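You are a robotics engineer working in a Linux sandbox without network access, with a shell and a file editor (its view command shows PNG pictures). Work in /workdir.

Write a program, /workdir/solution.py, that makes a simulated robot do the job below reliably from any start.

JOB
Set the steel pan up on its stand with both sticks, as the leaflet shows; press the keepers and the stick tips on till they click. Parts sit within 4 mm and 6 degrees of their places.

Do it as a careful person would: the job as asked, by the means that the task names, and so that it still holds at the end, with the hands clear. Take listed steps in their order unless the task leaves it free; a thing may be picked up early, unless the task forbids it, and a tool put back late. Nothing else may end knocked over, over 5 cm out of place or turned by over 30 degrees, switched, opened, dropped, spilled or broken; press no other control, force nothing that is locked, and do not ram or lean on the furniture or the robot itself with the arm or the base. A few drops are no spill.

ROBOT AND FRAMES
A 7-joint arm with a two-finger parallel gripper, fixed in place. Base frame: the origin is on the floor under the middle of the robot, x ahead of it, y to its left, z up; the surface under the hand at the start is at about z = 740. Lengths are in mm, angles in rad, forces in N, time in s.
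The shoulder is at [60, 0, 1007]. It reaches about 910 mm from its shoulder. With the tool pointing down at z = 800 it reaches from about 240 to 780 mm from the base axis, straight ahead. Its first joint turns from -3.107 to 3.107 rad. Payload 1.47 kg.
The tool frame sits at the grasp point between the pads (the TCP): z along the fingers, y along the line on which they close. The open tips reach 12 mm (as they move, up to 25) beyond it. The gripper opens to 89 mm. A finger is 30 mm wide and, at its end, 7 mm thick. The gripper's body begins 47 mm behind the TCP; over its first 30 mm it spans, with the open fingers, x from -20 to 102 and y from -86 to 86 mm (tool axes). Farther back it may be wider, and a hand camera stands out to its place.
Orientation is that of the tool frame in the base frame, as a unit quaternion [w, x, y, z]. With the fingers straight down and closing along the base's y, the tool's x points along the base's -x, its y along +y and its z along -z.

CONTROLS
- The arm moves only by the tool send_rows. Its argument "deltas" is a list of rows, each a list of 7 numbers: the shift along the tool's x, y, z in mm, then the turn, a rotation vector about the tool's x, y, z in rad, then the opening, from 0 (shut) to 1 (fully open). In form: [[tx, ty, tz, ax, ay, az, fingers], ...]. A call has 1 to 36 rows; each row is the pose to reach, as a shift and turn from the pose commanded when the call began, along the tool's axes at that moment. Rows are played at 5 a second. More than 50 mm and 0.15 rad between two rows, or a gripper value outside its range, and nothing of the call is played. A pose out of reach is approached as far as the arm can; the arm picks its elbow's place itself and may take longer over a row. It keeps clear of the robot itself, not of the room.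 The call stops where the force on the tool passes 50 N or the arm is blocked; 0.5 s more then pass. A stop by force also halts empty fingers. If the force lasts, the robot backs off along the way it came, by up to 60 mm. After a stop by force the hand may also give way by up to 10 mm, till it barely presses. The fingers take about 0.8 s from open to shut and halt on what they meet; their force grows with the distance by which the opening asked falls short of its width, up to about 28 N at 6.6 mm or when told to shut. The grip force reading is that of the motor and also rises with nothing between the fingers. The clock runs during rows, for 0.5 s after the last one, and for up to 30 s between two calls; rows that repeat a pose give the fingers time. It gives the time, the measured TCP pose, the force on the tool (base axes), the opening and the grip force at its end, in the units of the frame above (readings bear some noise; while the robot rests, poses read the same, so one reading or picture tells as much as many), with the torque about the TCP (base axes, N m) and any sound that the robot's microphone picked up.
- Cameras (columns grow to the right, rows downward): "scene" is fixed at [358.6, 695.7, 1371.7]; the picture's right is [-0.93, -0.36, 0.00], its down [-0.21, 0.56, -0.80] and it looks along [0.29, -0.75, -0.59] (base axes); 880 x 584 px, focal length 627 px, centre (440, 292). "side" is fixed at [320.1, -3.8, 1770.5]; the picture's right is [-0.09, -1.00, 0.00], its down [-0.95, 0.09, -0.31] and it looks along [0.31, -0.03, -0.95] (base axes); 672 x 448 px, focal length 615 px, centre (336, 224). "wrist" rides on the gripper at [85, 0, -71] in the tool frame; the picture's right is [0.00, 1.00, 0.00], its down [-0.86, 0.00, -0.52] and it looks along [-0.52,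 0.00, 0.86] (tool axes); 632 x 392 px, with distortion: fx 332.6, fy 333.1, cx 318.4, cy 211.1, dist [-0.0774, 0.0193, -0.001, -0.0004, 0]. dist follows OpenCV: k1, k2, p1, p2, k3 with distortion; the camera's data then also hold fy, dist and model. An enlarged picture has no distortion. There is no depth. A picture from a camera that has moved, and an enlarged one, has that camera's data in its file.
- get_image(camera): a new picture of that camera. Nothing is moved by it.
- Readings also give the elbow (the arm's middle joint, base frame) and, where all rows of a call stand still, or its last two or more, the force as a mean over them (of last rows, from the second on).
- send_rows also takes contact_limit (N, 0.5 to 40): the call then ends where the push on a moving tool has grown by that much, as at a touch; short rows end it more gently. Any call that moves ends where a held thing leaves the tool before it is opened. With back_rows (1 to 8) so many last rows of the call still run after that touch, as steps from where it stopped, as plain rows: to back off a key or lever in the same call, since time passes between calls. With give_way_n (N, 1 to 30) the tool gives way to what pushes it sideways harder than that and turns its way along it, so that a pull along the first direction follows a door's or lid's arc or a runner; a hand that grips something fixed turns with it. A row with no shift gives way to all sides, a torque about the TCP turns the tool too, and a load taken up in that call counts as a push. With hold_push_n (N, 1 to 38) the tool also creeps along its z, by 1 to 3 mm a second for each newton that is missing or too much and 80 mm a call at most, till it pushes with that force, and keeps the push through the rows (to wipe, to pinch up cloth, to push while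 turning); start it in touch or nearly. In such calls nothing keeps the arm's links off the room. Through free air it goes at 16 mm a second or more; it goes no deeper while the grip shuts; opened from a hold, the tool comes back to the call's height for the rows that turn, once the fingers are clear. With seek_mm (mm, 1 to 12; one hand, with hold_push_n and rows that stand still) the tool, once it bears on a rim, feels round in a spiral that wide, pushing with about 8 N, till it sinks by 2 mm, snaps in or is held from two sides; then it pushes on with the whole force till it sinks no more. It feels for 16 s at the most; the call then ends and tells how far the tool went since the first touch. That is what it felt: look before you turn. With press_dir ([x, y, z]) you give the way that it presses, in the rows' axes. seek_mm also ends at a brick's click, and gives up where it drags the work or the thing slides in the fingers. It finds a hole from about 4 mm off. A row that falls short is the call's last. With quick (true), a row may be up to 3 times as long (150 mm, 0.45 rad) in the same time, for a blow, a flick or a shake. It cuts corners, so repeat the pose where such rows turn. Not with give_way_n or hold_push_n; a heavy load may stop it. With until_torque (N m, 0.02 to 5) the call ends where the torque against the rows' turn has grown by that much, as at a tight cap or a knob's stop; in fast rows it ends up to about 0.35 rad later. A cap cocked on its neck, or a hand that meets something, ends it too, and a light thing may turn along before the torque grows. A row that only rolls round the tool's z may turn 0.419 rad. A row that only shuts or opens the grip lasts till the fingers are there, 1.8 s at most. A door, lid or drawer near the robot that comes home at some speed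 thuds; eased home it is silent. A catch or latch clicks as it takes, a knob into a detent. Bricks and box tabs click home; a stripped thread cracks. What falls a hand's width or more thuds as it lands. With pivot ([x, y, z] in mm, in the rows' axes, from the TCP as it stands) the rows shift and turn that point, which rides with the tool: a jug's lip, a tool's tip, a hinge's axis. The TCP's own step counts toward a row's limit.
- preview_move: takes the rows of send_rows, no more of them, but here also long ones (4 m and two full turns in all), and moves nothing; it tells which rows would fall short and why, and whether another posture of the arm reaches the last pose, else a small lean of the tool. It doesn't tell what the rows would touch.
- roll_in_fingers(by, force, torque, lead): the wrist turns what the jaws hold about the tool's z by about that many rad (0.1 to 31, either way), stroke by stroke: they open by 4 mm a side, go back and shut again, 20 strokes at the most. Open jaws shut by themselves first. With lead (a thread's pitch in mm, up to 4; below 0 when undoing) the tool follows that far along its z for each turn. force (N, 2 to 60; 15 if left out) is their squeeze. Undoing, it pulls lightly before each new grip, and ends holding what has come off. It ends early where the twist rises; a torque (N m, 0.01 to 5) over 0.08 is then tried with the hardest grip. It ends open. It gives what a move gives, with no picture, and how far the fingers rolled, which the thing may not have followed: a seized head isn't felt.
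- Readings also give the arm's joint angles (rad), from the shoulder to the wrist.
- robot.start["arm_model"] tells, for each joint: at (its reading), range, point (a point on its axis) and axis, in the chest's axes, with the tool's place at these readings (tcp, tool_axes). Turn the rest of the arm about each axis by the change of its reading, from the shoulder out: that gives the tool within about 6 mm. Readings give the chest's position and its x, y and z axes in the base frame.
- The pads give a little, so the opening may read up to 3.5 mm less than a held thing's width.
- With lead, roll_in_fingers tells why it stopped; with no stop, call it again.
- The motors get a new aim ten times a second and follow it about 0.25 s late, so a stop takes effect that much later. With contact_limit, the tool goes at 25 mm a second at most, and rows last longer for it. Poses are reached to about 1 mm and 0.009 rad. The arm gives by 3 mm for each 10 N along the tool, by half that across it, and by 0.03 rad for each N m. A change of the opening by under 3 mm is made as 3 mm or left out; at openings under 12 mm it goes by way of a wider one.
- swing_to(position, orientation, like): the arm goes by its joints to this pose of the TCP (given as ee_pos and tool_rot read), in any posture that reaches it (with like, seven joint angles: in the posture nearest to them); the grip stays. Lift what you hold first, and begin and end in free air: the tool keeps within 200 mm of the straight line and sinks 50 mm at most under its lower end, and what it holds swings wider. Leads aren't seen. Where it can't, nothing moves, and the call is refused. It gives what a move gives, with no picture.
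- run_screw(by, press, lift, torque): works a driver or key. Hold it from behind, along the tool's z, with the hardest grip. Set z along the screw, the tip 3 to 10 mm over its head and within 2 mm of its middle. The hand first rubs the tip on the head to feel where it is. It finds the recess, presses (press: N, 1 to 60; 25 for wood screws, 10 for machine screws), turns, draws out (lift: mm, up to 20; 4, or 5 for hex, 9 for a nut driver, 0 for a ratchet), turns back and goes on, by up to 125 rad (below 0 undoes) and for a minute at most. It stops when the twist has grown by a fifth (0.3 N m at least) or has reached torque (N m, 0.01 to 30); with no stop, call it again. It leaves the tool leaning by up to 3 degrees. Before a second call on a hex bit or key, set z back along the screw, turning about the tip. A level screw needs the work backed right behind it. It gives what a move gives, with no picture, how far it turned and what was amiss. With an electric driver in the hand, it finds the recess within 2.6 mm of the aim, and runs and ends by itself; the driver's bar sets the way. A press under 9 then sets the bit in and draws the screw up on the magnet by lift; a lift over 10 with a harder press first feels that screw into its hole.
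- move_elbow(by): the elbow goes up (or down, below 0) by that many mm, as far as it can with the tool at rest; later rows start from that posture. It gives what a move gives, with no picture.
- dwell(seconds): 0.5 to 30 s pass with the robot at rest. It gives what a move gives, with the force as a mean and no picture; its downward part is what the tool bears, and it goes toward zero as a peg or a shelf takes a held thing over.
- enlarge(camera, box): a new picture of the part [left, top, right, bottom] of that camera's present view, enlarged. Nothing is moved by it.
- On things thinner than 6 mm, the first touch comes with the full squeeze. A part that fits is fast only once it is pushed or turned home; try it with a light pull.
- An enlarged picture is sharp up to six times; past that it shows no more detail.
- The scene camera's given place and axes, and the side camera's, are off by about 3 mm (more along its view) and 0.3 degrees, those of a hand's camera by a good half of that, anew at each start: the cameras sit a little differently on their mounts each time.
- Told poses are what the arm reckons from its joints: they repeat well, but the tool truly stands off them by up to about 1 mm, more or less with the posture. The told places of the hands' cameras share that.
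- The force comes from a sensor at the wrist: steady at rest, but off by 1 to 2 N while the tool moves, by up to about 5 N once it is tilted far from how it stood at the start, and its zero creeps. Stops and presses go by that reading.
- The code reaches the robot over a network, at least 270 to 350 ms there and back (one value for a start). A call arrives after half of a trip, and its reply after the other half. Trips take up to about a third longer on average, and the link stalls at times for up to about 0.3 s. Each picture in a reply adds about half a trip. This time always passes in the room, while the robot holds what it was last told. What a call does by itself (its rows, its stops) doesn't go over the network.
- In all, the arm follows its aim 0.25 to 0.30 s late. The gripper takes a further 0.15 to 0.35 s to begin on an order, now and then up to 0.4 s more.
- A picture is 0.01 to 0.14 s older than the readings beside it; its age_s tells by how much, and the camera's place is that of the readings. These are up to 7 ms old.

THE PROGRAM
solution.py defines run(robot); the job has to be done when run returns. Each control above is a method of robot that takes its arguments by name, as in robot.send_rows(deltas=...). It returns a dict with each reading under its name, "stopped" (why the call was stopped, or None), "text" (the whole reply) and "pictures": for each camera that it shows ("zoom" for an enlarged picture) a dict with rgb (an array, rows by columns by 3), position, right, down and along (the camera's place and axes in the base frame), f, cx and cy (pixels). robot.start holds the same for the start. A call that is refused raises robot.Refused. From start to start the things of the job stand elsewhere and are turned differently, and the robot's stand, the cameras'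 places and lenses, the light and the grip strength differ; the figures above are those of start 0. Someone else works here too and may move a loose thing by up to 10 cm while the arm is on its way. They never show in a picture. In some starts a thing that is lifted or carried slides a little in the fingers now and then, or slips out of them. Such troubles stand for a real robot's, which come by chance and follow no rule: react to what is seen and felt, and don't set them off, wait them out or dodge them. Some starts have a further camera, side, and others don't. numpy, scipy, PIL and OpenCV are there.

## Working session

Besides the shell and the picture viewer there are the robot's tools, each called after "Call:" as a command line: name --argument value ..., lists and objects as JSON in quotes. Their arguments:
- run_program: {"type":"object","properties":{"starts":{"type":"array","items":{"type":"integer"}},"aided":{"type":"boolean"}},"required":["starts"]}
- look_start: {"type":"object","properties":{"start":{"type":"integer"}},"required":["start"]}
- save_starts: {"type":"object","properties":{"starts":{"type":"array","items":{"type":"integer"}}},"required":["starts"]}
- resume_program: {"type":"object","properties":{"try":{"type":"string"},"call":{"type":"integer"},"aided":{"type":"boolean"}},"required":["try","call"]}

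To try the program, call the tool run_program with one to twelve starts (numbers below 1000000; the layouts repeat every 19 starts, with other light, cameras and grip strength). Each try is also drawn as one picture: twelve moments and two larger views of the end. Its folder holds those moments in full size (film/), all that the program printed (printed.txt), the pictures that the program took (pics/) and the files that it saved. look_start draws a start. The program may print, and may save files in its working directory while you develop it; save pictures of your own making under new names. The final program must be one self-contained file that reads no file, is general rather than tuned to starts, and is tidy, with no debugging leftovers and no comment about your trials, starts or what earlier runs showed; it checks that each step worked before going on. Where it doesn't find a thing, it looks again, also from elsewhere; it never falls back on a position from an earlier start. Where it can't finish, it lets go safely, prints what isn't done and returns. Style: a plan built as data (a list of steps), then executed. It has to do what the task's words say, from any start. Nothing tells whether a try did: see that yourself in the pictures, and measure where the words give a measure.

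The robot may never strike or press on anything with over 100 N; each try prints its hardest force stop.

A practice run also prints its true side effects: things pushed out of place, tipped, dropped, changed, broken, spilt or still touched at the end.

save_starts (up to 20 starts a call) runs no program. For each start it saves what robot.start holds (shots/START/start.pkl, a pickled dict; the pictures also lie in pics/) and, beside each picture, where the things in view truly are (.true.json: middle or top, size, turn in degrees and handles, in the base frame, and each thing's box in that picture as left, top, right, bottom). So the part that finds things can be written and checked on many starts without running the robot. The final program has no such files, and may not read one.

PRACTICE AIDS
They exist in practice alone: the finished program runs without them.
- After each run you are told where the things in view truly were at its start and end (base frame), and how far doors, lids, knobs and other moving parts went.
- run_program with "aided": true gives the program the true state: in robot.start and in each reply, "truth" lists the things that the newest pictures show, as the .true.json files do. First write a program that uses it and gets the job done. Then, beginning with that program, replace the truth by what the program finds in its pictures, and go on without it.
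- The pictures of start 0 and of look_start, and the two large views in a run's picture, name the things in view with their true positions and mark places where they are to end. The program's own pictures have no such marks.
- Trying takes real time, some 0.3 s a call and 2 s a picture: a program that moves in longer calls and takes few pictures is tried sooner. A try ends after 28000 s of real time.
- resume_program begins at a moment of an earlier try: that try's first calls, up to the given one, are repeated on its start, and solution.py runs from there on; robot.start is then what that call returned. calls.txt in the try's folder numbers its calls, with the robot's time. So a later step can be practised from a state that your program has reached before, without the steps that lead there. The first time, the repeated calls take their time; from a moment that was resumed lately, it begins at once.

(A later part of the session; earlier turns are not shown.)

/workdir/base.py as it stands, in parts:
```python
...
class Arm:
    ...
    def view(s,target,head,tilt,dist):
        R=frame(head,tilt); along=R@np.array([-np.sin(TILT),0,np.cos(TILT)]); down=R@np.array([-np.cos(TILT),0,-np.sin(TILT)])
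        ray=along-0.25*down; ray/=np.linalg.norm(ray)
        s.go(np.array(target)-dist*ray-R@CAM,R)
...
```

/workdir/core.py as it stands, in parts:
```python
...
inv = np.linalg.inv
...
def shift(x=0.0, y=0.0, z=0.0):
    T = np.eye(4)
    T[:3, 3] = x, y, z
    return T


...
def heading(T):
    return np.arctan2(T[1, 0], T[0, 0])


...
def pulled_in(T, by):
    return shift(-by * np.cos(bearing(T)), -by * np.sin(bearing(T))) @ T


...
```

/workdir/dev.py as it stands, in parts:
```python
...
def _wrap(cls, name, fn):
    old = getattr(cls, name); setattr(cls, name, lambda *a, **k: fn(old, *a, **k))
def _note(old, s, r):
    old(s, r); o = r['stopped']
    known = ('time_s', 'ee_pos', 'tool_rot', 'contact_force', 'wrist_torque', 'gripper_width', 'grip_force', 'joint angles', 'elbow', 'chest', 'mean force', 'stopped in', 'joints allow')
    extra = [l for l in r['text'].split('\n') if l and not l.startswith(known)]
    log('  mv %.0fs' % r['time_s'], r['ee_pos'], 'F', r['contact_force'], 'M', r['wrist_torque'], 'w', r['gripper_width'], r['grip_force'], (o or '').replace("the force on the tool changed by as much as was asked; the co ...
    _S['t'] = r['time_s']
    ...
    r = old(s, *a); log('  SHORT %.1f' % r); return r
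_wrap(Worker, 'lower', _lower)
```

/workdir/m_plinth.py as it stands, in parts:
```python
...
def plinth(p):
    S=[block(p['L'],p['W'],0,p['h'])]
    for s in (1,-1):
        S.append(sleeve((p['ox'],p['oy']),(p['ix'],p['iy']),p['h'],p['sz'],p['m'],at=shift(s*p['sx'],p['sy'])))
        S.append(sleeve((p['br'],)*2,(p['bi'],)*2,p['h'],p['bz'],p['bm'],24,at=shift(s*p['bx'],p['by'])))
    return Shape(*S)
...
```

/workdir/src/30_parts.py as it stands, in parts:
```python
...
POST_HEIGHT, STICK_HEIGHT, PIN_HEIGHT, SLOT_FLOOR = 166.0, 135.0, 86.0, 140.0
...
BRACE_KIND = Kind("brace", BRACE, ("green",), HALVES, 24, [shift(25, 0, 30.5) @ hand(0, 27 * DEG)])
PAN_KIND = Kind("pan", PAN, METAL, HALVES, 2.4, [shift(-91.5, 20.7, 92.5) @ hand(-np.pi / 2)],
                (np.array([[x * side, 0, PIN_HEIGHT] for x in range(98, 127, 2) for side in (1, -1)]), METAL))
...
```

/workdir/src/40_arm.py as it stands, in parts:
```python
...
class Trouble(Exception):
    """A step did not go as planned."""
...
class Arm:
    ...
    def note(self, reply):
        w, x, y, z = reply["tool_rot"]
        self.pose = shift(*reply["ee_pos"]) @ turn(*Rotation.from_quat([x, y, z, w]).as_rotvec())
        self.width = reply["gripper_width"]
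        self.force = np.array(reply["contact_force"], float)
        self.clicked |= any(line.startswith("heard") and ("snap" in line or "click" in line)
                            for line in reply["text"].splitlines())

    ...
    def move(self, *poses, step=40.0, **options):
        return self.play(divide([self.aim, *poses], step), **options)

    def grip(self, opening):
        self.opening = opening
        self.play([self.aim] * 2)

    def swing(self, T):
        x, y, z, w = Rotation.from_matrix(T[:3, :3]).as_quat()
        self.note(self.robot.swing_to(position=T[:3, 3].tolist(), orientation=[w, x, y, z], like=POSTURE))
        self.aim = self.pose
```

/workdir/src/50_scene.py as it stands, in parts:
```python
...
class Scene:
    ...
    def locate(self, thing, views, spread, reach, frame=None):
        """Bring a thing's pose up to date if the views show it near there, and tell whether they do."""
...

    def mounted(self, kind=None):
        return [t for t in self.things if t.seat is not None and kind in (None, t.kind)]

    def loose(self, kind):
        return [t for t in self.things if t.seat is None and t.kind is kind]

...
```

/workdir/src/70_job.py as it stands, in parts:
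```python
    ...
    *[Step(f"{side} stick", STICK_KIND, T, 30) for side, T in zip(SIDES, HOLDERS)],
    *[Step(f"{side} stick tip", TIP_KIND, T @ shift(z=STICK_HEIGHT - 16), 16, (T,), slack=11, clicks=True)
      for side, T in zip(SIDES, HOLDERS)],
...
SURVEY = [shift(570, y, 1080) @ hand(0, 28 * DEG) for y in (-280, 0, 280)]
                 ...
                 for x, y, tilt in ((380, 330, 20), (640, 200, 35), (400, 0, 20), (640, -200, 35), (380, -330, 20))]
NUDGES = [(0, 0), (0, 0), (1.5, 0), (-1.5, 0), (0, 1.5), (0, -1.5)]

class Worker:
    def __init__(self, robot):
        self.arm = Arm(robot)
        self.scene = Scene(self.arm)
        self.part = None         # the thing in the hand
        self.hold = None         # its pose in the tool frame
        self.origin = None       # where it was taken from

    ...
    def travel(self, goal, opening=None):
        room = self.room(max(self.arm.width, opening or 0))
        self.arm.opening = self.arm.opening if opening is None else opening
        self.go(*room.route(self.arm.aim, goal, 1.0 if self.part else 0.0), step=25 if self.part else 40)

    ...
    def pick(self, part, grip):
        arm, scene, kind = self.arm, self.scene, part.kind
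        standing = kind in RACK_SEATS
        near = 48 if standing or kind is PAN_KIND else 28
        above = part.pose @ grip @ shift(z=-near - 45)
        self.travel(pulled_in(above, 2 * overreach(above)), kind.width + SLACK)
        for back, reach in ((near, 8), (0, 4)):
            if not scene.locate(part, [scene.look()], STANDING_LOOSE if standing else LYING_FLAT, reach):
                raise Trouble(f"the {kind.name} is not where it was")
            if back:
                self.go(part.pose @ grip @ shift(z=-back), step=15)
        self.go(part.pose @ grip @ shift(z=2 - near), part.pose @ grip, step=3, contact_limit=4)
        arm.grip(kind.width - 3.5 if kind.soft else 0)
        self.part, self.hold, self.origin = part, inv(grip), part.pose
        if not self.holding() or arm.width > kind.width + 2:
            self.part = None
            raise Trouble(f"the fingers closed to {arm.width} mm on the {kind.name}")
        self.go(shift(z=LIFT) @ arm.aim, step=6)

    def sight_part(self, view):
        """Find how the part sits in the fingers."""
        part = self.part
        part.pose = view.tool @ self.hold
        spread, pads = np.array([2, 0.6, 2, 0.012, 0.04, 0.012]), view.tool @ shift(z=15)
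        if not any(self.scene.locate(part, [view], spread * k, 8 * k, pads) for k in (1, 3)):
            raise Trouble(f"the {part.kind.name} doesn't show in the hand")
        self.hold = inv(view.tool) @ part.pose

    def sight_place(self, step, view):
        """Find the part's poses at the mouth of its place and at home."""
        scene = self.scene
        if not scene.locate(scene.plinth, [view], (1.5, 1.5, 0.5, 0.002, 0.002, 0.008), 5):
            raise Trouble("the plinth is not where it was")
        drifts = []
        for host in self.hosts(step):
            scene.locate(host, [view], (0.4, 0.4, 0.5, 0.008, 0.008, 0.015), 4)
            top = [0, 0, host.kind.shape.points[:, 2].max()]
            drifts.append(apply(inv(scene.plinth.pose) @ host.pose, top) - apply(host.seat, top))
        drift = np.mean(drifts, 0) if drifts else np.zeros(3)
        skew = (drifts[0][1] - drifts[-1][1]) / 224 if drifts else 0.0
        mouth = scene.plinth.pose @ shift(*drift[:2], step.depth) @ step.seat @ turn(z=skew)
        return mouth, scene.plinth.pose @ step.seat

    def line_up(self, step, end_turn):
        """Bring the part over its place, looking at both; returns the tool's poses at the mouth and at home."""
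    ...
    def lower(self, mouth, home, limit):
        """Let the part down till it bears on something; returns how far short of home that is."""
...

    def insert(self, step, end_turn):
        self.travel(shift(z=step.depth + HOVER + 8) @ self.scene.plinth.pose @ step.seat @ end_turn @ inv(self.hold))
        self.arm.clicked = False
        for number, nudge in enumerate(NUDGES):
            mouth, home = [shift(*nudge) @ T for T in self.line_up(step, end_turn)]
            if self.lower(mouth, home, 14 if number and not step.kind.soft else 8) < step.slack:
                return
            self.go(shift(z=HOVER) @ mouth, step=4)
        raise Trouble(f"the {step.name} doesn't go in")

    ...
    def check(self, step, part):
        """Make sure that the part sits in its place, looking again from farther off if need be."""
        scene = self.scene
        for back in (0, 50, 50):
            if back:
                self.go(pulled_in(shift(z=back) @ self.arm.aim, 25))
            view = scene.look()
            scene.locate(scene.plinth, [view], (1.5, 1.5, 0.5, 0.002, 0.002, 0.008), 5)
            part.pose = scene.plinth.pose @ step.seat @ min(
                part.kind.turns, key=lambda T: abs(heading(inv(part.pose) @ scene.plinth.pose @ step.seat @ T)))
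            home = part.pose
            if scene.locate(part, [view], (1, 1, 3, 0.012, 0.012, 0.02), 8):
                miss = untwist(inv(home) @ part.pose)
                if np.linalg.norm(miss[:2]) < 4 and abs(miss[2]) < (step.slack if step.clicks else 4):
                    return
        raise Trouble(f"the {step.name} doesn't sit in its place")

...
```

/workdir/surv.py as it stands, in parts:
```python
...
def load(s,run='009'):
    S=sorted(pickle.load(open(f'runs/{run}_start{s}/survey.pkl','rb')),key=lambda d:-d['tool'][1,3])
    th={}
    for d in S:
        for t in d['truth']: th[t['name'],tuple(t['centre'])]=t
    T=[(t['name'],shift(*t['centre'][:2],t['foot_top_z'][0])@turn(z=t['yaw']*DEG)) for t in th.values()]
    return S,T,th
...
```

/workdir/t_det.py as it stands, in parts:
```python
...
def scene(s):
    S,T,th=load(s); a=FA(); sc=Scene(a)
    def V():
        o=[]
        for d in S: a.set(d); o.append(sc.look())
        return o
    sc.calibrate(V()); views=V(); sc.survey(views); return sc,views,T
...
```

```bash
cd /workdir && head -30 runs/019_start9/log.txt | cut -c1-170; head -c 1500 runs/016_start6/calls.txt; echo; for s in 3 4 5 7 8 9 10 11 12; do echo "== $s"; awk '/^PERFORM/{n=$2" "$3" "$4} /^INSERT/{f=1} /^CHECK|^RECOVER/{f=0} f && /see/ && !/plinth/ && !seen[n]++ {print}' runs/016_start$s/log.txt | sed -E 's/ +/ /g; s/ at .*//; s/see \[[0-9]+\]//' | cut -c1-80 | paste - - ; done
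```

```text
  mv 320s [487.4, 69.5, 944.8] F [0.3, 0.0, -0.1] M [-0.03, 0.06, 0.0] w 17.6 0.0  ['taken']
  chose at [520. 211. 768.] roll 5 tilt 0 over 0.0
PICK   cpu 0
  route [[457, 182, 945], [520, 211, 841]] gap 26
  mv 323s [521.5, 211.3, 841.2] F [-0.1, 0.0, 0.6] M [-0.01, 0.0, 0.0] w 36.8 0.0  
  err [1.3 0.3 0.2] [ 0.22  0.06 -0.02]
  see [1] stick tip OK [-0.3 -1.   0. ] [ 0. -0.  0.] sup 1.00 col 0.94 at [520.4 210.  740.1]
  mv 325s [521.0, 209.8, 796.1] F [0.3, 0.3, 0.2] M [-0.06, 0.04, 0.0] w 36.8 0.1  
  err [ 0.6 -0.2  0. ] [ 0.08  0.14 -0.02]
  see [2] stick tip OK [ 0.3 -0.1  0. ] [ 0. -0.  0.] sup 1.00 col 0.95 at [520.7 210.1 740.1]
  mv 328s [521.0, 210.3, 768.0] F [0.1, 0.2, 0.2] M [-0.06, 0.04, 0.0] w 36.8 0.1  
  err [ 0.3  0.2 -0.1] [ 0.08  0.14 -0.02]
  mv 331s [520.9, 210.4, 768.2] F [0.1, 0.2, 0.4] M [-0.05, 0.02, 0.0] w 18.0 3.1 stopped in row 2: the held thing left the tool; the commanded pose is now the measured o
  mv 333s [521.2, 210.2, 806.4] F [0.2, 0.3, 0.0] M [-0.06, 0.05, 0.0] w 18.0 3.9  
  err [ 0.3 -0.2  0.2] [-0. -0.  0.]
R ask 16.5 then 0 width 18.0
  route [[394, 152, 941], [591, -212, 941]] gap 8
  mv 340s [590.8, -212.0, 939.7] F [0.2, 0.0, 0.2] M [-0.02, 0.03, -0.01] w 18.0 4.0  
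  err [ 0.3 -0.1 -1.3] [-0.11 -0.03  0.16]
  see [3] plinth OK [ 0.   1.1 -0.1] [0.  0.  0.3] sup 0.97 col 0.68 at [580.6 -59.2 740. ]
  see [3] stick OK [-0.   0.   0.1] [-0.1 -0.1 -0. ] sup 0.95 col 0.91 at [ 592.7 -211.5  759.4]
  mv 342s [593.1, -211.4, 933.1] F [0.2, 0.3, 0.3] M [-0.06, 0.04, 0.0] w 18.0 3.5  
  err [0.2 0.  0.1] [-0.08 -0.14 -0.13]
  see [4] plinth OK [ 0.1  0.3 -0.1] [-0.  0. -0.] sup 0.98 col 0.71 at [580.9 -59.2 740. ]
  see [4] stick OK [-0.  0.  0.] [-0.  -0.1 -0. ] sup 1.00 col 0.90 at [ 593.  -211.6  759.4]
  mv 344s [592.6, -212.0, 926.6] F [0.3, 0.1, 0.2] M [-0.03, 0.05, -0.01] w 18.8 5.8  
  err [-0.1 -0.4 -0.4] [-0.22 -0.07 -0.14]
  mv 345s [592.0, -211.2, 923.8] F [0.2, 0.2, 0.2] M [-0.05, 0.04, -0.01] w 18.8 6.0  
  err [-0.7  0.4 -0.2] [-0.22 -0.07 -0.14]
  mv 346s [592.0, -211.4, 920.6] F [0.4, 0.1, 0.1] M [-0.04, 0.07, -0.01] w 18.8 6.1  
1 3.0 s swing_to
2 3.3 s get_image
3 5.9 s send_rows
4 6.2 s get_image
5 8.2 s send_rows
6 8.6 s get_image
7 11.3 s send_rows
8 11.6 s get_image
9 14.8 s send_rows
10 15.1 s get_image
11 22.3 s send_rows
12 22.6 s get_image
13 25.3 s send_rows
14 25.6 s get_image
15 30.1 s send_rows
16 31.7 s send_rows
17 33.9 s send_rows
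18 39.4 s send_rows
19 39.7 s get_image
20 41.6 s send_rows
21 42.0 s get_image
22 47.8 s send_rows
23 49.4 s send_rows
24 52.6 s send_rows
25 53.0 s get_image
26 57.2 s send_rows
27 57.5 s get_image
28 59.5 s send_rows
29 59.8 s get_image
30 64.3 s send_rows
31 65.9 s send_rows
32 68.1 s send_rows
33 72.2 s send_rows
34 72.6 s get_image
35 74.5 s send_rows
36 74.8 s get_image
37 80.5 s send_rows
38 82.5 s send_rows
39 85.7 s send_rows
40 86.1 s get_image
41 92.2 s send_rows
42 92.5 s get_image
43 94.6 s send_rows
44 95.0 s get_image
45 98.8 s send_rows
46 100.6 s send_rows
47 102.8 s send_rows
48 106.3 s send_rows
49 106.7 s get_image
50 108.6 s send_rows
51 108.9 s get_image
52 118.6 s send_rows
53 120.3 s send_rows
54 123.5 s send_rows
55 123.8 s get_image
56 127.7 s send_rows
57 128.1 s get_image
58 129.9 s send_rows
59 130.2 s get_image
60 134.7 s send_rows
61 136.5 s send_rows
62 138.8 s send_rows
63 144.8 s send_rows
64 145.1 s get_image
65 147.1 s send_rows
66 147.4 s get_image
67 148.9 s send_rows
68 149.3 s get_image
69 150.8 s send_rows
70 151.1 s get_image
71 155.0 s send_rows
72 156.6 s send_rows
73 156.9 s get_image
74 161.0 s send_rows
75 162.
== 3
  fork post OK [ 0.4 1. -1.9] [ 0.4 -0.3 0.1] sup 0.87 col 0.90	  fork post OK [-0. -0.4 -1.9] [ 0.2 -0. -0.2] sup 0.89 col 0.91
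  brace OK [-0.4 -0.6 -1.5] [-0.1 0.1 0.4] sup 1.00 col 0.98	  pan OK [-1.6 1.2 -1.5] [-0.1 1. 0.3] sup 0.99 col 0.97
  keeper OK [ 0.2 0.5 -1.5] [-0.1 -3.1 -0. ] sup 0.91 col 0.92	  keeper OK [-1.9 -0.7 -0.9] [-0.1 0.9 -0.1] sup 1.00 col 0.99
  stick OK [ 0.5 -0.7 -0.2] [-0.1 -0.4 -0. ] sup 1.00 col 0.83	  stick OK [ 1.7 0.8 -0.3] [ 0.3 -0.8 0. ] sup 0.90 col 0.85
  stick tip OK [-1.5 -0. -1.1] [ 0. 0.1 -0. ] sup 1.00 col 0.99	
== 4
  fork post OK [-0. 1.7 -1. ] [ 0.4 -0.1 -0.1] sup 1.00 col 0.90	  fork post OK [ 0.6 1.5 -1.2] [ 0.3 -0.2 0. ] sup 0.86 col 0.88
  brace OK [ 0.2 -0.7 0.5] [ 0. 0.1 -0.1] sup 0.86 col 0.97	  pan OK [-1. 1. -2.5] [ 0.2 0.9 -0.1] sup 0.96 col 0.97
  keeper OK [-2. -0.5 -0.5] [ 0. -1.8 0. ] sup 0.96 col 0.99	  keeper OK [-0.1 -0.4 -1.2] [ 0.1 -2.4 0.1] sup 0.87 col 0.99
  stick OK [-0. 0.6 -0.2] [ 0. 0. -0.] sup 1.00 col 0.75	  stick OK [ 0.5 0.4 -0.1] [-0. -0.3 -0. ] sup 0.96 col 0.74
  stick tip OK [-0.9 -0.1 -1.9] [ 0. 0.6 -0. ] sup 0.89 col 0.95	  stick tip OK [-2. -0.1 -1.6] [-0.1 0.8 0. ] sup 0.95 col 0.88
== 5
  fork post OK [-0.6 0.1 -0.7] [0.1 0.3 0. ] sup 1.00 col 0.97	  fork post OK [-0.4 0.1 -1.1] [-0.2 0. 0.1] sup 1.00 col 0.96
  brace OK [ 0.3 -0.5 -1.4] [-0.1 -0.2 0.1] sup 1.00 col 0.93	  pan OK [-1. -0.8 -1.6] [ 0.4 1.1 -0.1] sup 0.93 col 0.98
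  keeper OK [-1.9 -0.6 -1.5] [-0. -2.4 -0. ] sup 0.96 col 0.99	  keeper OK [-2. 0.3 -1.6] [-0. 0.7 -0. ] sup 1.00 col 0.99
  stick OK [-0.1 0.1 -0.1] [-0.2 0. 0. ] sup 1.00 col 0.88	  stick OK [-1. 0.7 -0. ] [ 0.2 0.5 -0. ] sup 0.89 col 0.63
  stick tip OK [ 0.2 0.2 -2.1] [ 0. 1.7 -0. ] sup 0.89 col 0.97	  stick tip OK [-1.2 -0.1 -1.9] [-0.1 -0.3 -0. ] sup 1.00 col 0.97
== 7
  fork post OK [-0.3 2. -0.9] [ 0.4 -0.1 -0. ] sup 0.86 col 0.90	  fork post OK [ 0.4 -0.8 0.2] [-0.6 -0.1 0.1] sup 1.00 col 0.99
  brace OK [ 0.1 -0.1 -2. ] [ 0.1 -1. 0. ] sup 0.99 col 0.97	  pan OK [-1.4 0.4 -3.7] [0.1 1. 0.2] sup 0.99 col 0.97
  keeper OK [-0.5 0.5 -1.6] [ 0.1 -2.3 0.1] sup 1.00 col 0.99	  keeper OK [-0.8 -0.4 -1.5] [-0. -2.6 -0. ] sup 1.00 col 0.99
  stick OK [ 1.5 -0.5 -0.3] [-0.2 -0.7 -0. ] sup 1.00 col 0.90	  stick OK [ 1. 0.6 -0.3] [ 0.1 -0.6 0. ] sup 0.84 col 0.74
  stick tip OK [-0.9 -0.1 -1.8] [ 0. 0.4 -0. ] sup 1.00 col 0.97	  stick tip NO [0.8 0. 0.6] [-0. 0.2 0. ] sup 0.52 col -1.00
== 8
  fork post OK [ 0.4 1.5 -0.8] [ 0.2 -0.2 -0.1] sup 0.96 col 0.96	  fork post OK [ 0.4 1.6 -0. ] [ 0.5 -0. 0.1] sup 0.87 col 0.94
  brace OK [-0.5 -0.5 0.3] [ 0. -0.3 -0. ] sup 1.00 col 0.96	  pan OK [-1.6 -0.7 -0.9] [-0.5 0.8 -0.1] sup 0.98 col 0.97
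  keeper OK [ 0.7 -0.4 -1.6] [ 0. -2.5 -0.1] sup 1.00 col 0.94	  keeper OK [-1.6 -0.3 -0.2] [0. 0.9 0.1] sup 1.00 col 0.99
  stick OK [-0.5 -0.2 -0.1] [ 0. -0. 0.] sup 0.95 col 0.86	  stick OK [-0.3 0.1 -0.3] [-0.1 -0.3 -0. ] sup 1.00 col 0.80
  stick tip OK [-1. 0.2 -1.1] [-0.1 0.2 0. ] sup 1.00 col 0.98	  stick tip OK [-0.6 0.3 -0.2] [-0.2 1. 0. ] sup 0.88 col 0.94
== 9
  fork post OK [-0.5 -0.3 -1.9] [ 0.1 0.2 -0. ] sup 0.89 col 0.98	  fork post OK [-0.1 1.6 -1.1] [-0. 0. 0.] sup 0.91 col 0.98
  brace OK [ 0.9 -0.3 -1.1] [ 0. -0.5 -0.1] sup 1.00 col 0.96	  pan OK [-1.9 2.6 -0.3] [0.5 0.8 0.4] sup 0.96 col 0.96
  keeper OK [-0.7 -0.5 -0.9] [ 0. -2.6 -0.1] sup 0.87 col 0.98	  keeper OK [-0.1 0.1 -1.7] [-0.1 -2.5 0. ] sup 0.87 col 0.99
  stick OK [-0.4 0.6 0.1] [ 0.2 0.3 -0. ] sup 1.00 col 0.92	  stick OK [ 1.2 -0.1 -0.1] [-0.1 -0.5 -0. ] sup 0.96 col 0.83
  stick tip OK [-1.2 0.1 -1.1] [-0.1 1.4 0. ] sup 0.94 col 0.97	  stick tip OK [-0.3 -0.3 -0.9] [-0.1 -0.8 -0. ] sup 1.00 col 0.91
== 10
  fork post OK [-0.6 1. -0.1] [ 0.5 -0. 0.2] sup 0.84 col 0.92	  fork post OK [-0. 0.1 -3.4] [ 0.2 -0. 0. ] sup 0.92 col 0.92
  brace OK [-0.3 0.5 -1.9] [-0. -1. -0.1] sup 0.99 col 0.97	  pan OK [-0.3 2.1 -7.7] [ 1.3 0.5 -0. ] sup 0.96 col 0.97
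  keeper OK [-1.4 0.8 -0.6] [-0.1 -2.5 -0.1] sup 0.91 col 0.99	  keeper OK [-0.2 0.4 -0.7] [-0. -2.2 -0. ] sup 1.00 col 0.98
  stick OK [-0.3 0.3 -0.2] [-0.1 -0.3 -0. ] sup 1.00 col 0.92	  stick OK [-0.2 0.9 -0.2] [ 0.3 -0.2 0. ] sup 0.99 col 0.76
  stick tip OK [-1.2 0.1 -1.1] [-0.1 0.4 0. ] sup 1.00 col 0.98	  stick tip OK [-1.6 0.1 -1.1] [-0.1 -2.1 -0. ] sup 1.00 col 0.94
== 11
  fork post OK [ 1. 0.5 -1.9] [-0. -0.2 -0. ] sup 0.92 col 0.93	  fork post OK [-0.2 -1.1 -2.6] [-0.2 -0. -0.1] sup 1.00 col 0.97
  brace OK [-0.3 0. -1.9] [-0. -0.4 0.1] sup 1.00 col 0.98	  pan OK [-1.2 1.8 -5. ] [ 1.1 0.8 -0.3] sup 0.95 col 0.98
  keeper OK [ 0.4 0.4 -1.7] [-0.1 -2.4 0. ] sup 1.00 col 0.99	  keeper OK [-0.9 0.5 -1.7] [-0.1 1. -0.1] sup 1.00 col 0.99
  stick OK [ 1.7 0.3 -0.6] [-0.1 -0.6 -0. ] sup 1.00 col 0.90	  stick OK [ 0.6 0.5 -0.2] [ 0. -0.3 0. ] sup 0.95 col 0.61
  stick tip OK [-1.6 0.6 -1. ] [-0. 1.3 0. ] sup 0.92 col 0.98	  stick tip OK [-0.3 -0.3 0.4] [-0.1 -1.3 -0. ] sup 1.00 col 0.88
== 12
  fork post OK [-0.4 2. 0.7] [ 1.4 -0.1 0.2] sup 0.86 col 0.89	  fork post OK [ 0.2 2. -1.4] [ 0.4 0. -0. ] sup 0.89 col 0.92
  brace OK [ 0.2 0.5 -0.1] [ 0.1 -0.3 0.1] sup 1.00 col 0.96	  pan OK [-1.3 -0. -2.4] [-0. 0.8 -0.2] sup 0.97 col 0.97
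  keeper OK [-0.9 0.1 -2.5] [ 0.1 -2.4 -0.1] sup 0.93 col 0.96	  keeper OK [-1.4 1. -2.1] [-0. -2.1 0. ] sup 1.00 col 0.99
  stick OK [ 0.1 0.2 -0.1] [ 0. -0.1 0. ] sup 1.00 col 0.85	  stick OK [-0.7 0.7 -0.1] [ 0.3 0.4 -0. ] sup 0.95 col 0.76
  stick tip OK [-0.5 0.2 -1.9] [-0.2 1.3 0. ] sup 0.95 col 0.97	  stick tip NO [ 0.1 -0. -0.8] [ 0.1 -1. 0. ] sup 0.50 col -1.00
```

```bash
cd /workdir && python3 - <<'EOF'
import re
def sub(path, old, new, count=1):
    s = open(path).read(); assert old in s, (path, old); open(path, 'w').write(s.replace(old, new, count))
sub('src/30_parts.py', 'shift(-91.5, 20.7, 92.5)', 'shift(-91.5, 21.4, 92.5)')
sub('src/40_arm.py', '''        self.force = np.array(reply["contact_force"], float)
''', '''        self.force = np.array(reply["contact_force"], float)
        self.joints = np.array(reply["joint angles"], float)
''')
J = 'src/70_job.py'
sub(J, 'TIP_KIND, T @ shift(z=STICK_HEIGHT - 16), 16, (T,), slack=11', 'TIP_KIND, T @ shift(z=STICK_HEIGHT - 16.3), 16.3, (T,), slack=7.5')
sub(J, 'NUDGES = [(0, 0), (0, 0), (1.5, 0), (-1.5, 0), (0, 1.5), (0, -1.5)]', 'NUDGES = [(0, 0), (0, 0), (2, 0), (-2, 0), (0, 2), (0, -2)]')
sub(J, '''        self.origin = None       # where''', '''        self.grasp = None        # the same when it was taken, or after it last slid
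        self.origin = None       # where''')
sub(J, 'arm.grip(kind.width - 3.5 if kind.soft else 0)', 'arm.grip(kind.width - 2.5 if kind.soft else 0)')
sub(J, 'self.part, self.hold, self.origin = part, inv(grip), part.pose', 'self.part, self.hold, self.grasp, self.origin = part, inv(grip), inv(grip), part.pose')
sub(J, '''        part.pose = view.tool @ self.hold
        spread, pads = np.array([2, 0.6, 2, 0.012, 0.04, 0.012]), view.tool @ shift(z=15)
        if not any(self.scene.locate(part, [view], spread * k, 8 * k, pads) for k in (1, 3)):
            raise Trouble(f"the {part.kind.name} doesn't show in the hand")
        self.hold = inv(view.tool) @ part.pose
''', '''        part.pose = view.tool @ self.grasp
        spread, pads = np.array([2, 0.6, 2, 0.012, 0.04, 0.012]), view.tool @ shift(z=15)
        seen = self.scene.locate(part, [view], spread, 8, pads)
        if not seen or np.linalg.norm((inv(view.tool) @ part.pose - self.grasp)[:3, 3]) > 5:
            if not (self.scene.locate(part, [view], spread * 3, 24, pads) or seen):
                raise Trouble(f"the {part.kind.name} doesn't show in the hand")
            self.grasp = inv(view.tool) @ part.pose
        self.hold = inv(view.tool) @ part.pose
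''')
sub(J, '''            scene.locate(host, [view], (0.4, 0.4, 0.5, 0.008, 0.008, 0.015), 4)
''', '''            host.pose = scene.seated(host, host.seat)
            scene.locate(host, [view], (0.4, 0.4, 0.5, 0.01, 0.01, 0.015), 4)
''')
sub('src/50_scene.py', '''    def mounted(self, kind=None):
        return [t for t in self.things if t.seat is not None and kind in (None, t.kind)]
''', '''    def seated(self, part, seat):
        """The pose at a seat on the plinth that is turned most like the part."""
        home = self.plinth.pose @ seat
        return home @ min(part.kind.turns, key=lambda T: abs(heading(inv(part.pose) @ home @ T)))

    def mounted(self):
        return [t for t in self.things if t.seat is not None]
''')
sub(J, '''            part.pose = scene.plinth.pose @ step.seat @ min(
                part.kind.turns, key=lambda T: abs(heading(inv(part.pose) @ scene.plinth.pose @ step.seat @ T)))
            home = part.pose
''', '''            home = part.pose = scene.seated(part, step.seat)
''')
sub(J, '''            mouth, home = [shift(*nudge) @ T for T in self.line_up(step, end_turn)]
            if self.lower(mouth, home, 14 if number and not step.kind.soft else 8) < step.slack:
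                return
''', '''            mouth, home = [T @ shift(*nudge) for T in self.line_up(step, end_turn)]
            short = self.lower(mouth, home, 4 if step.kind.soft else 14 if number else 8)
            if step.kind.soft and short < step.depth - 1:
                short = self.push_on(home)
            if short < step.slack:
                return
''')
sub(J, '''    def insert(self, step''', '''    def push_on(self, home):
        """Grip hard a soft part that has found its place, and push it on; returns how far short of home it ends."""
        arm = self.arm
        arm.grip(0)
        arm.move(shift(z=-16) @ home, step=2, contact_limit=15)
        return arm.pose[2, 3] - home[2, 3]

    def insert(self, step''')
sub(J, '''        scene = self.scene
        if not scene.loose(step.kind):
''', '''        scene = self.scene
        if abs(self.arm.joints[2]) > 1.3:
            self.travel(pulled_in(SURVEY[1], 80))
            self.arm.swing(self.arm.aim)
        if not scene.loose(step.kind):
''')
sub('dev.py', "'w', r['gripper_width'], r['grip_force'],", "'w', r['gripper_width'], r['grip_force'], 'j', s.joints[:3].round(1),")
sub('dev.py', "_wrap(Worker, 'lower', _lower)", "_wrap(Worker, 'lower', _lower); _wrap(Worker, 'push_on', _lower)")
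EOF
python3 -c "
import pickle; d=pickle.load(open('/workdir/shots/1/start.pkl','rb')); print(d.keys())"; ls shots | head -30; bash build.sh
```

```text
dict_keys(['stopped', 'text', 'time_s', 'ee_pos', 'tool_rot', 'contact_force', 'wrist_torque', 'gripper_width', 'grip_force', 'joint angles', 'elbow', 'chest position', 'chest axes', 'pictures', 'arm_model'])
0
1
10
11
12
13
14
15
16
17
18
2
3
4
5
6
7
8
9
```

Call:
run_program --starts '[3,5,6,7,11,12,13,14,15,16,17,18]'

```text
start 3: the program ran to its end; ended at 572 s after 259 calls; force stops 0; side effects: none; picture: runs/020_start3/film.png
truly, at the start (base frame, mm): steel pan plinth middle [585.0, -26.0, 766.0], turned -98.0 degrees; yellow fork post middle [736.0, 380.0, 835.0], turned -97.0 degrees; pan stick middle [722.0, 256.0, 819.0], turned -97.0 degrees; yellow fork post middle [729.0, 321.0, 835.0], turned -97.0 degrees; pan stick middle [715.0, 202.0, 819.0], turned -97.0 degrees; green brace middle [745.0, -65.0, 746.0], turned -77.0 degrees; steel pan middle [653.0, -356.0, 791.0], turned -29.0 degrees; black keeper middle [632.0, 374.0, 748.0], turned -103.0 degrees; orange stick tip middle [590.0, 255.0, 750.0], turned -94.0 degrees; black keeper middle [538.0, 301.0, 748.0], turned -101.0 degrees; orange stick tip middle [519.0, 214.0, 750.0], turned -70.0 degrees
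truly, at the end (base frame, mm): steel pan plinth middle [585.0, -26.0, 766.0], turned -98.0 degrees; yellow fork post middle [601.0, 85.0, 843.0], turned -98.0 degrees; pan stick middle [570.0, 126.0, 828.0], turned -160.0 degrees; yellow fork post middle [570.0, -137.0, 843.0], turned -98.0 degrees; pan stick middle [527.0, -167.0, 827.0], turned -100.0 degrees; green brace middle [585.0, -26.0, 798.0], turned 82.0 degrees; steel pan middle [585.0, -25.0, 869.0], turned 82.0 degrees; black keeper middle [601.0, 85.0, 923.0], turned -99.0 degrees; orange stick tip middle [572.0, 127.0, 889.0], turned 174.0 degrees; black keeper middle [570.0, -137.0, 923.0], turned 82.0 degrees; orange stick tip middle [527.0, -167.0, 889.0], turned -81.0 degrees
brace: the brace has left the fingers
left stick tip: the left stick tip doesn't go in
Done.

start 5: the program ran to its end; ended at 426 s after 191 calls; force stops 0; side effects: none; picture: runs/020_start5/film.png
truly, at the start (base frame, mm): steel pan plinth middle [608.0, -30.0, 766.0], turned -84.0 degrees; yellow fork post middle [711.0, 364.0, 835.0], turned -88.0 degrees; pan stick middle [716.0, 239.0, 819.0], turned -88.0 degrees; yellow fork post middle [714.0, 304.0, 835.0], turned -88.0 degrees; pan stick middle [719.0, 184.0, 819.0], turned -88.0 degrees; green brace middle [731.0, -17.0, 746.0], turned -89.0 degrees; steel pan middle [640.0, -335.0, 791.0], turned 4.0 degrees; black keeper middle [535.0, 395.0, 748.0], turned -107.0 degrees; orange stick tip middle [523.0, 176.0, 750.0], turned -116.0 degrees; black keeper middle [499.0, 329.0, 748.0], turned -75.0 degrees; orange stick tip middle [499.0, 110.0, 750.0], turned -108.0 degrees; post holder middle [715.0, 274.0, 758.0], turned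 -88.0 degrees
truly, at the end (base frame, mm): steel pan plinth middle [608.0, -30.0, 766.0], turned -84.0 degrees; yellow fork post middle [597.0, 82.0, 843.0], turned -84.0 degrees; pan stick middle [555.0, 114.0, 827.0], turned -129.0 degrees; yellow fork post middle [620.0, -141.0, 843.0], turned -84.0 degrees; pan stick middle [585.0, -180.0, 827.0], turned -69.0 degrees; green brace middle [608.0, -30.0, 798.0], turned -84.0 degrees; steel pan middle [609.0, -30.0, 869.0], turned 96.0 degrees; black keeper middle [597.0, 82.0, 923.0], turned -84.0 degrees; orange stick tip middle [585.0, -180.0, 889.0], turned -65.0 degrees; black keeper middle [620.0, -141.0, 923.0], turned 96.0 degrees; orange stick tip middle [555.0, 114.0, 889.0], turned 48.0 degrees
Done.

start 6: the program ran to its end; ended at 171 s after 97 calls; force stops 0; side effects: none; picture: runs/020_start6/film.png
truly, at the start (base frame, mm): steel pan plinth middle [605.0, -30.0, 766.0], turned -77.0 degrees; yellow fork post middle [712.0, 414.0, 835.0], turned -93.0 degrees; pan stick middle [706.0, 290.0, 819.0], turned -93.0 degrees; yellow fork post middle [709.0, 354.0, 835.0], turned -93.0 degrees; pan stick middle [703.0, 235.0, 819.0], turned -93.0 degrees; green brace middle [776.0, -30.0, 746.0], turned -86.0 degrees; steel pan middle [611.0, -366.0, 791.0], turned 25.0 degrees; black keeper middle [563.0, 416.0, 748.0], turned -109.0 degrees; orange stick tip middle [591.0, 282.0, 750.0], turned -112.0 degrees; black keeper middle [609.0, 337.0, 748.0], turned -63.0 degrees; orange stick tip middle [516.0, 182.0, 750.0], turned -126.0 degrees
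truly, at the end (base frame, mm): steel pan plinth middle [605.0, -30.0, 766.0], turned -77.0 degrees; yellow fork post middle [807.0, 388.0, 771.0], turned -117.0 degrees; pan stick middle [706.0, 290.0, 819.0], turned -93.0 degrees; yellow fork post middle [635.0, -37.0, 768.0], turned -169.0 degrees; pan stick middle [703.0, 235.0, 819.0], turned -93.0 degrees; green brace middle [776.0, -30.0, 746.0], turned -86.0 degrees; steel pan middle [611.0, -366.0, 791.0], turned 25.0 degrees; black keeper middle [563.0, 416.0, 748.0], turned -109.0 degrees; orange stick tip middle [591.0, 282.0, 750.0], turned -112.0 degrees; black keeper middle [609.0, 337.0, 748.0], turned -63.0 degrees; orange stick tip middle [516.0, 182.0, 750.0], turned -126.0 degrees; post holder middle [708.0, 325.0, 758.0], turned -93.0 degrees
right fork post: the fork post has left the fingers
right fork post: the right fork post doesn't go in
right fork post: no fork post is in sight
Not done: right fork post, left fork post, brace, pan, right keeper, left keeper, right stick, left stick, right stick tip, left stick tip

start 7: the program ran to its end; ended at 454 s after 197 calls; force stops 0; side effects: none; picture: runs/020_start7/film.png
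truly, at the start (base frame, mm): steel pan plinth middle [621.0, -26.0, 766.0], turned -97.0 degrees; yellow fork post middle [750.0, 392.0, 835.0], turned -111.0 degrees; pan stick middle [705.0, 276.0, 819.0], turned -111.0 degrees; yellow fork post middle [729.0, 336.0, 835.0], turned -111.0 degrees; pan stick middle [686.0, 224.0, 819.0], turned -111.0 degrees; green brace middle [753.0, -35.0, 746.0], turned -91.0 degrees; steel pan middle [593.0, -374.0, 791.0], turned -17.0 degrees; black keeper middle [484.0, 390.0, 748.0], turned -55.0 degrees; orange stick tip middle [576.0, 282.0, 750.0], turned -100.0 degrees; black keeper middle [485.0, 212.0, 748.0], turned -80.0 degrees; orange stick tip middle [506.0, 93.0, 750.0], turned -111.0 degrees; post holder middle [718.0, 308.0, 758.0], turned -111.0 degrees
truly, at the end (base frame, mm): steel pan plinth middle [621.0, -26.0, 766.0], turned -97.0 degrees; yellow fork post middle [634.0, 85.0, 843.0], turned -97.0 degrees; pan stick middle [602.0, 125.0, 828.0], turned -173.0 degrees; yellow fork post middle [608.0, -138.0, 843.0], turned -97.0 degrees; pan stick middle [566.0, -169.0, 827.0], turned -112.0 degrees; green brace middle [621.0, -27.0, 798.0], turned 83.0 degrees; steel pan middle [621.0, -26.0, 869.0], turned 83.0 degrees; black keeper middle [634.0, 85.0, 923.0], turned -97.0 degrees; orange stick tip middle [604.0, 126.0, 889.0], turned 179.0 degrees; black keeper middle [608.0, -138.0, 923.0], turned 83.0 degrees; orange stick tip middle [566.0, -169.0, 889.0], turned -178.0 degrees
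Done.

start 11: the program ran to its end; ended at 475 s after 215 calls; force stops 0; side effects: none; picture: runs/020_start11/film.png
truly, at the start (base frame, mm): steel pan plinth middle [594.0, -37.0, 766.0], turned -85.0 degrees; yellow fork post middle [729.0, 348.0, 835.0], turned -89.0 degrees; pan stick middle [732.0, 223.0, 819.0], turned -89.0 degrees; yellow fork post middle [730.0, 288.0, 835.0], turned -89.0 degrees; pan stick middle [734.0, 168.0, 819.0], turned -89.0 degrees; green brace middle [731.0, -56.0, 746.0], turned -97.0 degrees; steel pan middle [617.0, -357.0, 791.0], turned -11.0 degrees; black keeper middle [543.0, 277.0, 748.0], turned -95.0 degrees; orange stick tip middle [599.0, 287.0, 750.0], turned -56.0 degrees; black keeper middle [649.0, 344.0, 748.0], turned -48.0 degrees; orange stick tip middle [592.0, 225.0, 750.0], turned -60.0 degrees
truly, at the end (base frame, mm): steel pan plinth middle [594.0, -37.0, 766.0], turned -85.0 degrees; yellow fork post middle [584.0, 75.0, 843.0], turned -85.0 degrees; pan stick middle [543.0, 107.0, 827.0], turned -130.0 degrees; yellow fork post middle [604.0, -149.0, 843.0], turned -85.0 degrees; pan stick middle [568.0, -187.0, 827.0], turned -70.0 degrees; green brace middle [595.0, -37.0, 798.0], turned 95.0 degrees; steel pan middle [594.0, -36.0, 869.0], turned 95.0 degrees; black keeper middle [584.0, 75.0, 923.0], turned -85.0 degrees; orange stick tip middle [543.0, 107.0, 889.0], turned -141.0 degrees; black keeper middle [604.0, -149.0, 923.0], turned -85.0 degrees; orange stick tip middle [568.0, -187.0, 889.0], turned -56.0 degrees
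pan: the pan is not where it was
Done.

start 12: the program ran to its end; ended at 471 s after 212 calls; force stops 0; side effects: none; picture: runs/020_start12/film.png
truly, at the start (base frame, mm): steel pan plinth middle [584.0, -65.0, 766.0], turned -89.0 degrees; yellow fork post middle [691.0, 318.0, 835.0], turned -87.0 degrees; pan stick middle [698.0, 193.0, 819.0], turned -87.0 degrees; yellow fork post middle [694.0, 258.0, 835.0], turned -87.0 degrees; pan stick middle [701.0, 138.0, 819.0], turned -87.0 degrees; green brace middle [715.0, -40.0, 746.0], turned -89.0 degrees; steel pan middle [562.0, -388.0, 791.0], turned 17.0 degrees; black keeper middle [483.0, 243.0, 748.0], turned -125.0 degrees; orange stick tip middle [593.0, 261.0, 750.0], turned -83.0 degrees; black keeper middle [540.0, 183.0, 748.0], turned -84.0 degrees; orange stick tip middle [609.0, 204.0, 750.0], turned -58.0 degrees
truly, at the end (base frame, mm): steel pan plinth middle [584.0, -65.0, 766.0], turned -89.0 degrees; yellow fork post middle [583.0, 47.0, 843.0], turned -90.0 degrees; pan stick middle [545.0, 82.0, 827.0], turned -135.0 degrees; yellow fork post middle [585.0, -177.0, 843.0], turned -89.0 degrees; pan stick middle [547.0, -214.0, 827.0], turned -75.0 degrees; green brace middle [585.0, -65.0, 798.0], turned -90.0 degrees; steel pan middle [584.0, -65.0, 869.0], turned 91.0 degrees; black keeper middle [585.0, -177.0, 923.0], turned 91.0 degrees; orange stick tip middle [545.0, 82.0, 889.0], turned -173.0 degrees; black keeper middle [583.0, 47.0, 923.0], turned -90.0 degrees; orange stick tip middle [547.0, -214.0, 889.0], turned -58.0 degrees
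right stick tip: the fingers closed to 21.7 mm on the stick tip
Done.

start 13: the program ran to its end; ended at 494 s after 224 calls; force stops 0; side effects: none; picture: runs/020_start13/film.png
truly, at the start (base frame, mm): steel pan plinth middle [587.0, -62.0, 766.0], turned -109.0 degrees; yellow fork post middle [721.0, 369.0, 835.0], turned -100.0 degrees; pan stick middle [700.0, 246.0, 819.0], turned -100.0 degrees; yellow fork post middle [711.0, 310.0, 835.0], turned -100.0 degrees; pan stick middle [691.0, 192.0, 819.0], turned -100.0 degrees; green brace middle [754.0, -86.0, 746.0], turned -94.0 degrees; steel pan middle [636.0, -376.0, 791.0], turned -8.0 degrees; black keeper middle [503.0, 346.0, 748.0], turned -119.0 degrees; orange stick tip middle [515.0, 282.0, 750.0], turned -109.0 degrees; black keeper middle [559.0, 222.0, 748.0], turned -62.0 degrees; orange stick tip middle [614.0, 212.0, 750.0], turned -67.0 degrees; post holder middle [706.0, 280.0, 758.0], turned -100.0 degrees
truly, at the end (base frame, mm): steel pan plinth middle [587.0, -62.0, 766.0], turned -109.0 degrees; yellow fork post middle [625.0, 44.0, 843.0], turned -109.0 degrees; pan stick middle [600.0, 91.0, 827.0], turned -170.0 degrees; yellow fork post middle [550.0, -168.0, 843.0], turned -109.0 degrees; pan stick middle [502.0, -189.0, 827.0], turned -109.0 degrees; green brace middle [587.0, -62.0, 798.0], turned 71.0 degrees; steel pan middle [588.0, -61.0, 869.0], turned 71.0 degrees; black keeper middle [625.0, 44.0, 923.0], turned -110.0 degrees; orange stick tip middle [600.0, 91.0, 889.0], turned 155.0 degrees; black keeper middle [550.0, -168.0, 923.0], turned 71.0 degrees; orange stick tip middle [502.0, -189.0, 890.0], turned -86.0 degrees
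right keeper: the plinth is not where it was
Done.

start 14: the program ran to its end; ended at 121 s after 57 calls; force stops 0; side effects: none; picture: runs/020_start14/film.png
truly, at the start (base frame, mm): steel pan plinth middle [577.0, -26.0, 766.0], turned -93.0 degrees; yellow fork post middle [710.0, 392.0, 835.0], turned -94.0 degrees; pan stick middle [701.0, 267.0, 819.0], turned -94.0 degrees; yellow fork post middle [706.0, 332.0, 835.0], turned -94.0 degrees; pan stick middle [698.0, 212.0, 819.0], turned -94.0 degrees; green brace middle [757.0, -75.0, 746.0], turned -121.0 degrees; steel pan middle [603.0, -374.0, 791.0], turned -1.0 degrees; black keeper middle [628.0, 356.0, 748.0], turned -89.0 degrees; orange stick tip middle [482.0, 205.0, 750.0], turned -83.0 degrees; black keeper middle [627.0, 301.0, 748.0], turned -119.0 degrees; orange stick tip middle [524.0, 225.0, 750.0], turned -95.0 degrees
truly, at the end (base frame, mm): steel pan plinth middle [577.0, -26.0, 766.0], turned -93.0 degrees; yellow fork post middle [571.0, -138.0, 843.0], turned -93.0 degrees; pan stick middle [702.0, 267.0, 819.0], turned -94.0 degrees; yellow fork post middle [657.0, 288.0, 753.0], turned -2.0 degrees; pan stick middle [698.0, 212.0, 819.0], turned -94.0 degrees; green brace middle [757.0, -75.0, 746.0], turned -121.0 degrees; steel pan middle [603.0, -374.0, 791.0], turned -1.0 degrees; black keeper middle [628.0, 356.0, 748.0], turned -89.0 degrees; orange stick tip middle [482.0, 205.0, 750.0], turned -83.0 degrees; black keeper middle [568.0, 347.0, 748.0], turned -155.0 degrees; orange stick tip middle [524.0, 225.0, 750.0], turned -95.0 degrees
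right fork post: the fork post has left the fingers
left fork post: no fork post is in sight
Not done: left fork post, brace, pan, right keeper, left keeper, right stick, left stick, right stick tip, left stick tip

start 15: the program ran to its end; ended at 429 s after 187 calls; force stops 0; side effects: none; picture: runs/020_start15/film.png
truly, at the start (base frame, mm): steel pan plinth middle [605.0, -34.0, 766.0], turned -98.0 degrees; yellow fork post middle [718.0, 389.0, 835.0], turned -93.0 degrees; pan stick middle [713.0, 264.0, 819.0], turned -93.0 degrees; yellow fork post middle [716.0, 329.0, 835.0], turned -93.0 degrees; pan stick middle [710.0, 209.0, 819.0], turned -93.0 degrees; green brace middle [752.0, -21.0, 746.0], turned -91.0 degrees; steel pan middle [622.0, -390.0, 791.0], turned -30.0 degrees; black keeper middle [540.0, 353.0, 748.0], turned -84.0 degrees; orange stick tip middle [650.0, 243.0, 750.0], turned -96.0 degrees; black keeper middle [510.0, 182.0, 748.0], turned -82.0 degrees; orange stick tip middle [592.0, 186.0, 750.0], turned -126.0 degrees
truly, at the end (base frame, mm): steel pan plinth middle [605.0, -34.0, 766.0], turned -98.0 degrees; yellow fork post middle [620.0, 78.0, 843.0], turned -98.0 degrees; pan stick middle [586.0, 118.0, 827.0], turned -157.0 degrees; yellow fork post middle [590.0, -145.0, 843.0], turned -97.0 degrees; pan stick middle [547.0, -175.0, 827.0], turned -98.0 degrees; green brace middle [605.0, -33.0, 798.0], turned 83.0 degrees; steel pan middle [604.0, -33.0, 869.0], turned 82.0 degrees; black keeper middle [620.0, 78.0, 923.0], turned -98.0 degrees; orange stick tip middle [586.0, 118.0, 889.0], turned -133.0 degrees; black keeper middle [590.0, -145.0, 923.0], turned 83.0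 degrees; orange stick tip middle [547.0, -175.0, 889.0], turned -148.0 degrees
Done.

start 16: the program ran to its end; ended at 408 s after 187 calls; force stops 0; side effects: none; picture: runs/020_start16/film.png
truly, at the start (base frame, mm): steel pan plinth middle [603.0, -14.0, 766.0], turned -84.0 degrees; yellow fork post middle [684.0, 400.0, 835.0], turned -92.0 degrees; pan stick middle [679.0, 275.0, 819.0], turned -92.0 degrees; yellow fork post middle [682.0, 340.0, 835.0], turned -92.0 degrees; pan stick middle [677.0, 220.0, 819.0], turned -92.0 degrees; green brace middle [721.0, -62.0, 746.0], turned -90.0 degrees; steel pan middle [662.0, -372.0, 791.0], turned 22.0 degrees; black keeper middle [568.0, 371.0, 748.0], turned -111.0 degrees; orange stick tip middle [712.0, 167.0, 750.0], turned -70.0 degrees; black keeper middle [517.0, 206.0, 748.0], turned -107.0 degrees; orange stick tip middle [574.0, 223.0, 750.0], turned -88.0 degrees
truly, at the end (base frame, mm): steel pan plinth middle [603.0, -14.0, 766.0], turned -84.0 degrees; yellow fork post middle [592.0, 98.0, 843.0], turned -84.0 degrees; pan stick middle [550.0, 130.0, 827.0], turned -144.0 degrees; yellow fork post middle [614.0, -125.0, 843.0], turned -84.0 degrees; pan stick middle [580.0, -165.0, 827.0], turned -84.0 degrees; green brace middle [603.0, -13.0, 798.0], turned -84.0 degrees; steel pan middle [603.0, -12.0, 869.0], turned 96.0 degrees; black keeper middle [592.0, 98.0, 923.0], turned -83.0 degrees; orange stick tip middle [550.0, 130.0, 889.0], turned -65.0 degrees; black keeper middle [614.0, -125.0, 923.0], turned 96.0 degrees; orange stick tip middle [580.0, -165.0, 890.0], turned -96.0 degrees
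Done.

start 17: the program ran to its end; ended at 460 s after 208 calls; force stops 0; side effects: none; picture: runs/020_start17/film.png
truly, at the start (base frame, mm): steel pan plinth middle [635.0, -51.0, 766.0], turned -92.0 degrees; yellow fork post middle [740.0, 370.0, 835.0], turned -104.0 degrees; pan stick middle [710.0, 248.0, 819.0], turned -104.0 degrees; yellow fork post middle [725.0, 311.0, 835.0], turned -104.0 degrees; pan stick middle [697.0, 195.0, 819.0], turned -104.0 degrees; green brace middle [772.0, -43.0, 746.0], turned -89.0 degrees; steel pan middle [661.0, -369.0, 791.0], turned 14.0 degrees; black keeper middle [550.0, 316.0, 748.0], turned -127.0 degrees; orange stick tip middle [468.0, 173.0, 750.0], turned -119.0 degrees; black keeper middle [542.0, 224.0, 748.0], turned -68.0 degrees; orange stick tip middle [519.0, 145.0, 750.0], turned -78.0 degrees
truly, at the end (base frame, mm): steel pan plinth middle [635.0, -51.0, 766.0], turned -92.0 degrees; yellow fork post middle [638.0, 62.0, 843.0], turned -92.0 degrees; pan stick middle [713.0, 250.0, 820.0], turned -109.0 degrees; yellow fork post middle [632.0, -163.0, 843.0], turned -92.0 degrees; pan stick middle [592.0, -198.0, 828.0], turned -94.0 degrees; green brace middle [635.0, -51.0, 798.0], turned -92.0 degrees; steel pan middle [635.0, -50.0, 869.0], turned 88.0 degrees; black keeper middle [632.0, -163.0, 923.0], turned 89.0 degrees; orange stick tip middle [468.0, 173.0, 750.0], turned -119.0 degrees; black keeper middle [638.0, 62.0, 923.0], turned -92.0 degrees; orange stick tip middle [519.0, 145.0, 750.0], turned -78.0 degrees; post holder middle [718.0, 283.0, 758.0], turned -104.0 degrees; leaflet middle [960.0, 64.0, 873.0], turned -92.0 degrees
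left stick: the stick doesn't show in the hand
left stick: the stick is not where it was
left stick: the stick doesn't show in the hand
left stick: the stick doesn't show in the hand
left stick: the stick is not where it was
Not done: left stick, right stick tip, left stick tip

start 18: the program ran to its end; ended at 447 s after 205 calls; force stops 0; side effects: none; picture: runs/020_start18/film.png
truly, at the start (base frame, mm): steel pan plinth middle [577.0, -43.0, 766.0], turned -87.0 degrees; yellow fork post middle [681.0, 367.0, 835.0], turned -88.0 degrees; pan stick middle [685.0, 242.0, 819.0], turned -88.0 degrees; yellow fork post middle [683.0, 307.0, 835.0], turned -88.0 degrees; pan stick middle [686.0, 187.0, 819.0], turned -88.0 degrees; green brace middle [704.0, -38.0, 746.0], turned -92.0 degrees; steel pan middle [643.0, -385.0, 791.0], turned 13.0 degrees; black keeper middle [561.0, 398.0, 748.0], turned -121.0 degrees; orange stick tip middle [479.0, 191.0, 750.0], turned -51.0 degrees; black keeper middle [541.0, 179.0, 748.0], turned -85.0 degrees; orange stick tip middle [616.0, 211.0, 750.0], turned -74.0 degrees; post holder middle [684.0, 277.0, 758.0], turned -88.0 degrees
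truly, at the end (base frame, mm): steel pan plinth middle [577.0, -43.0, 766.0], turned -87.0 degrees; yellow fork post middle [570.0, 69.0, 843.0], turned -87.0 degrees; pan stick middle [532.0, 103.0, 828.0], turned -131.0 degrees; yellow fork post middle [584.0, -154.0, 843.0], turned -86.0 degrees; pan stick middle [548.0, -192.0, 827.0], turned -71.0 degrees; green brace middle [577.0, -42.0, 798.0], turned -87.0 degrees; steel pan middle [577.0, -43.0, 869.0], turned 93.0 degrees; black keeper middle [570.0, 69.0, 923.0], turned -87.0 degrees; orange stick tip middle [548.0, -192.0, 889.0], turned -47.0 degrees; black keeper middle [584.0, -154.0, 923.0], turned 94.0 degrees; orange stick tip middle [534.0, 104.0, 892.0], turned -145.0 degrees; post holder middle [684.0, 278.0, 758.0], turned -88.0 degrees
left stick tip: the left stick tip doesn't sit in its place
left stick tip: no stick tip is in sight
Not done: left stick tip
```

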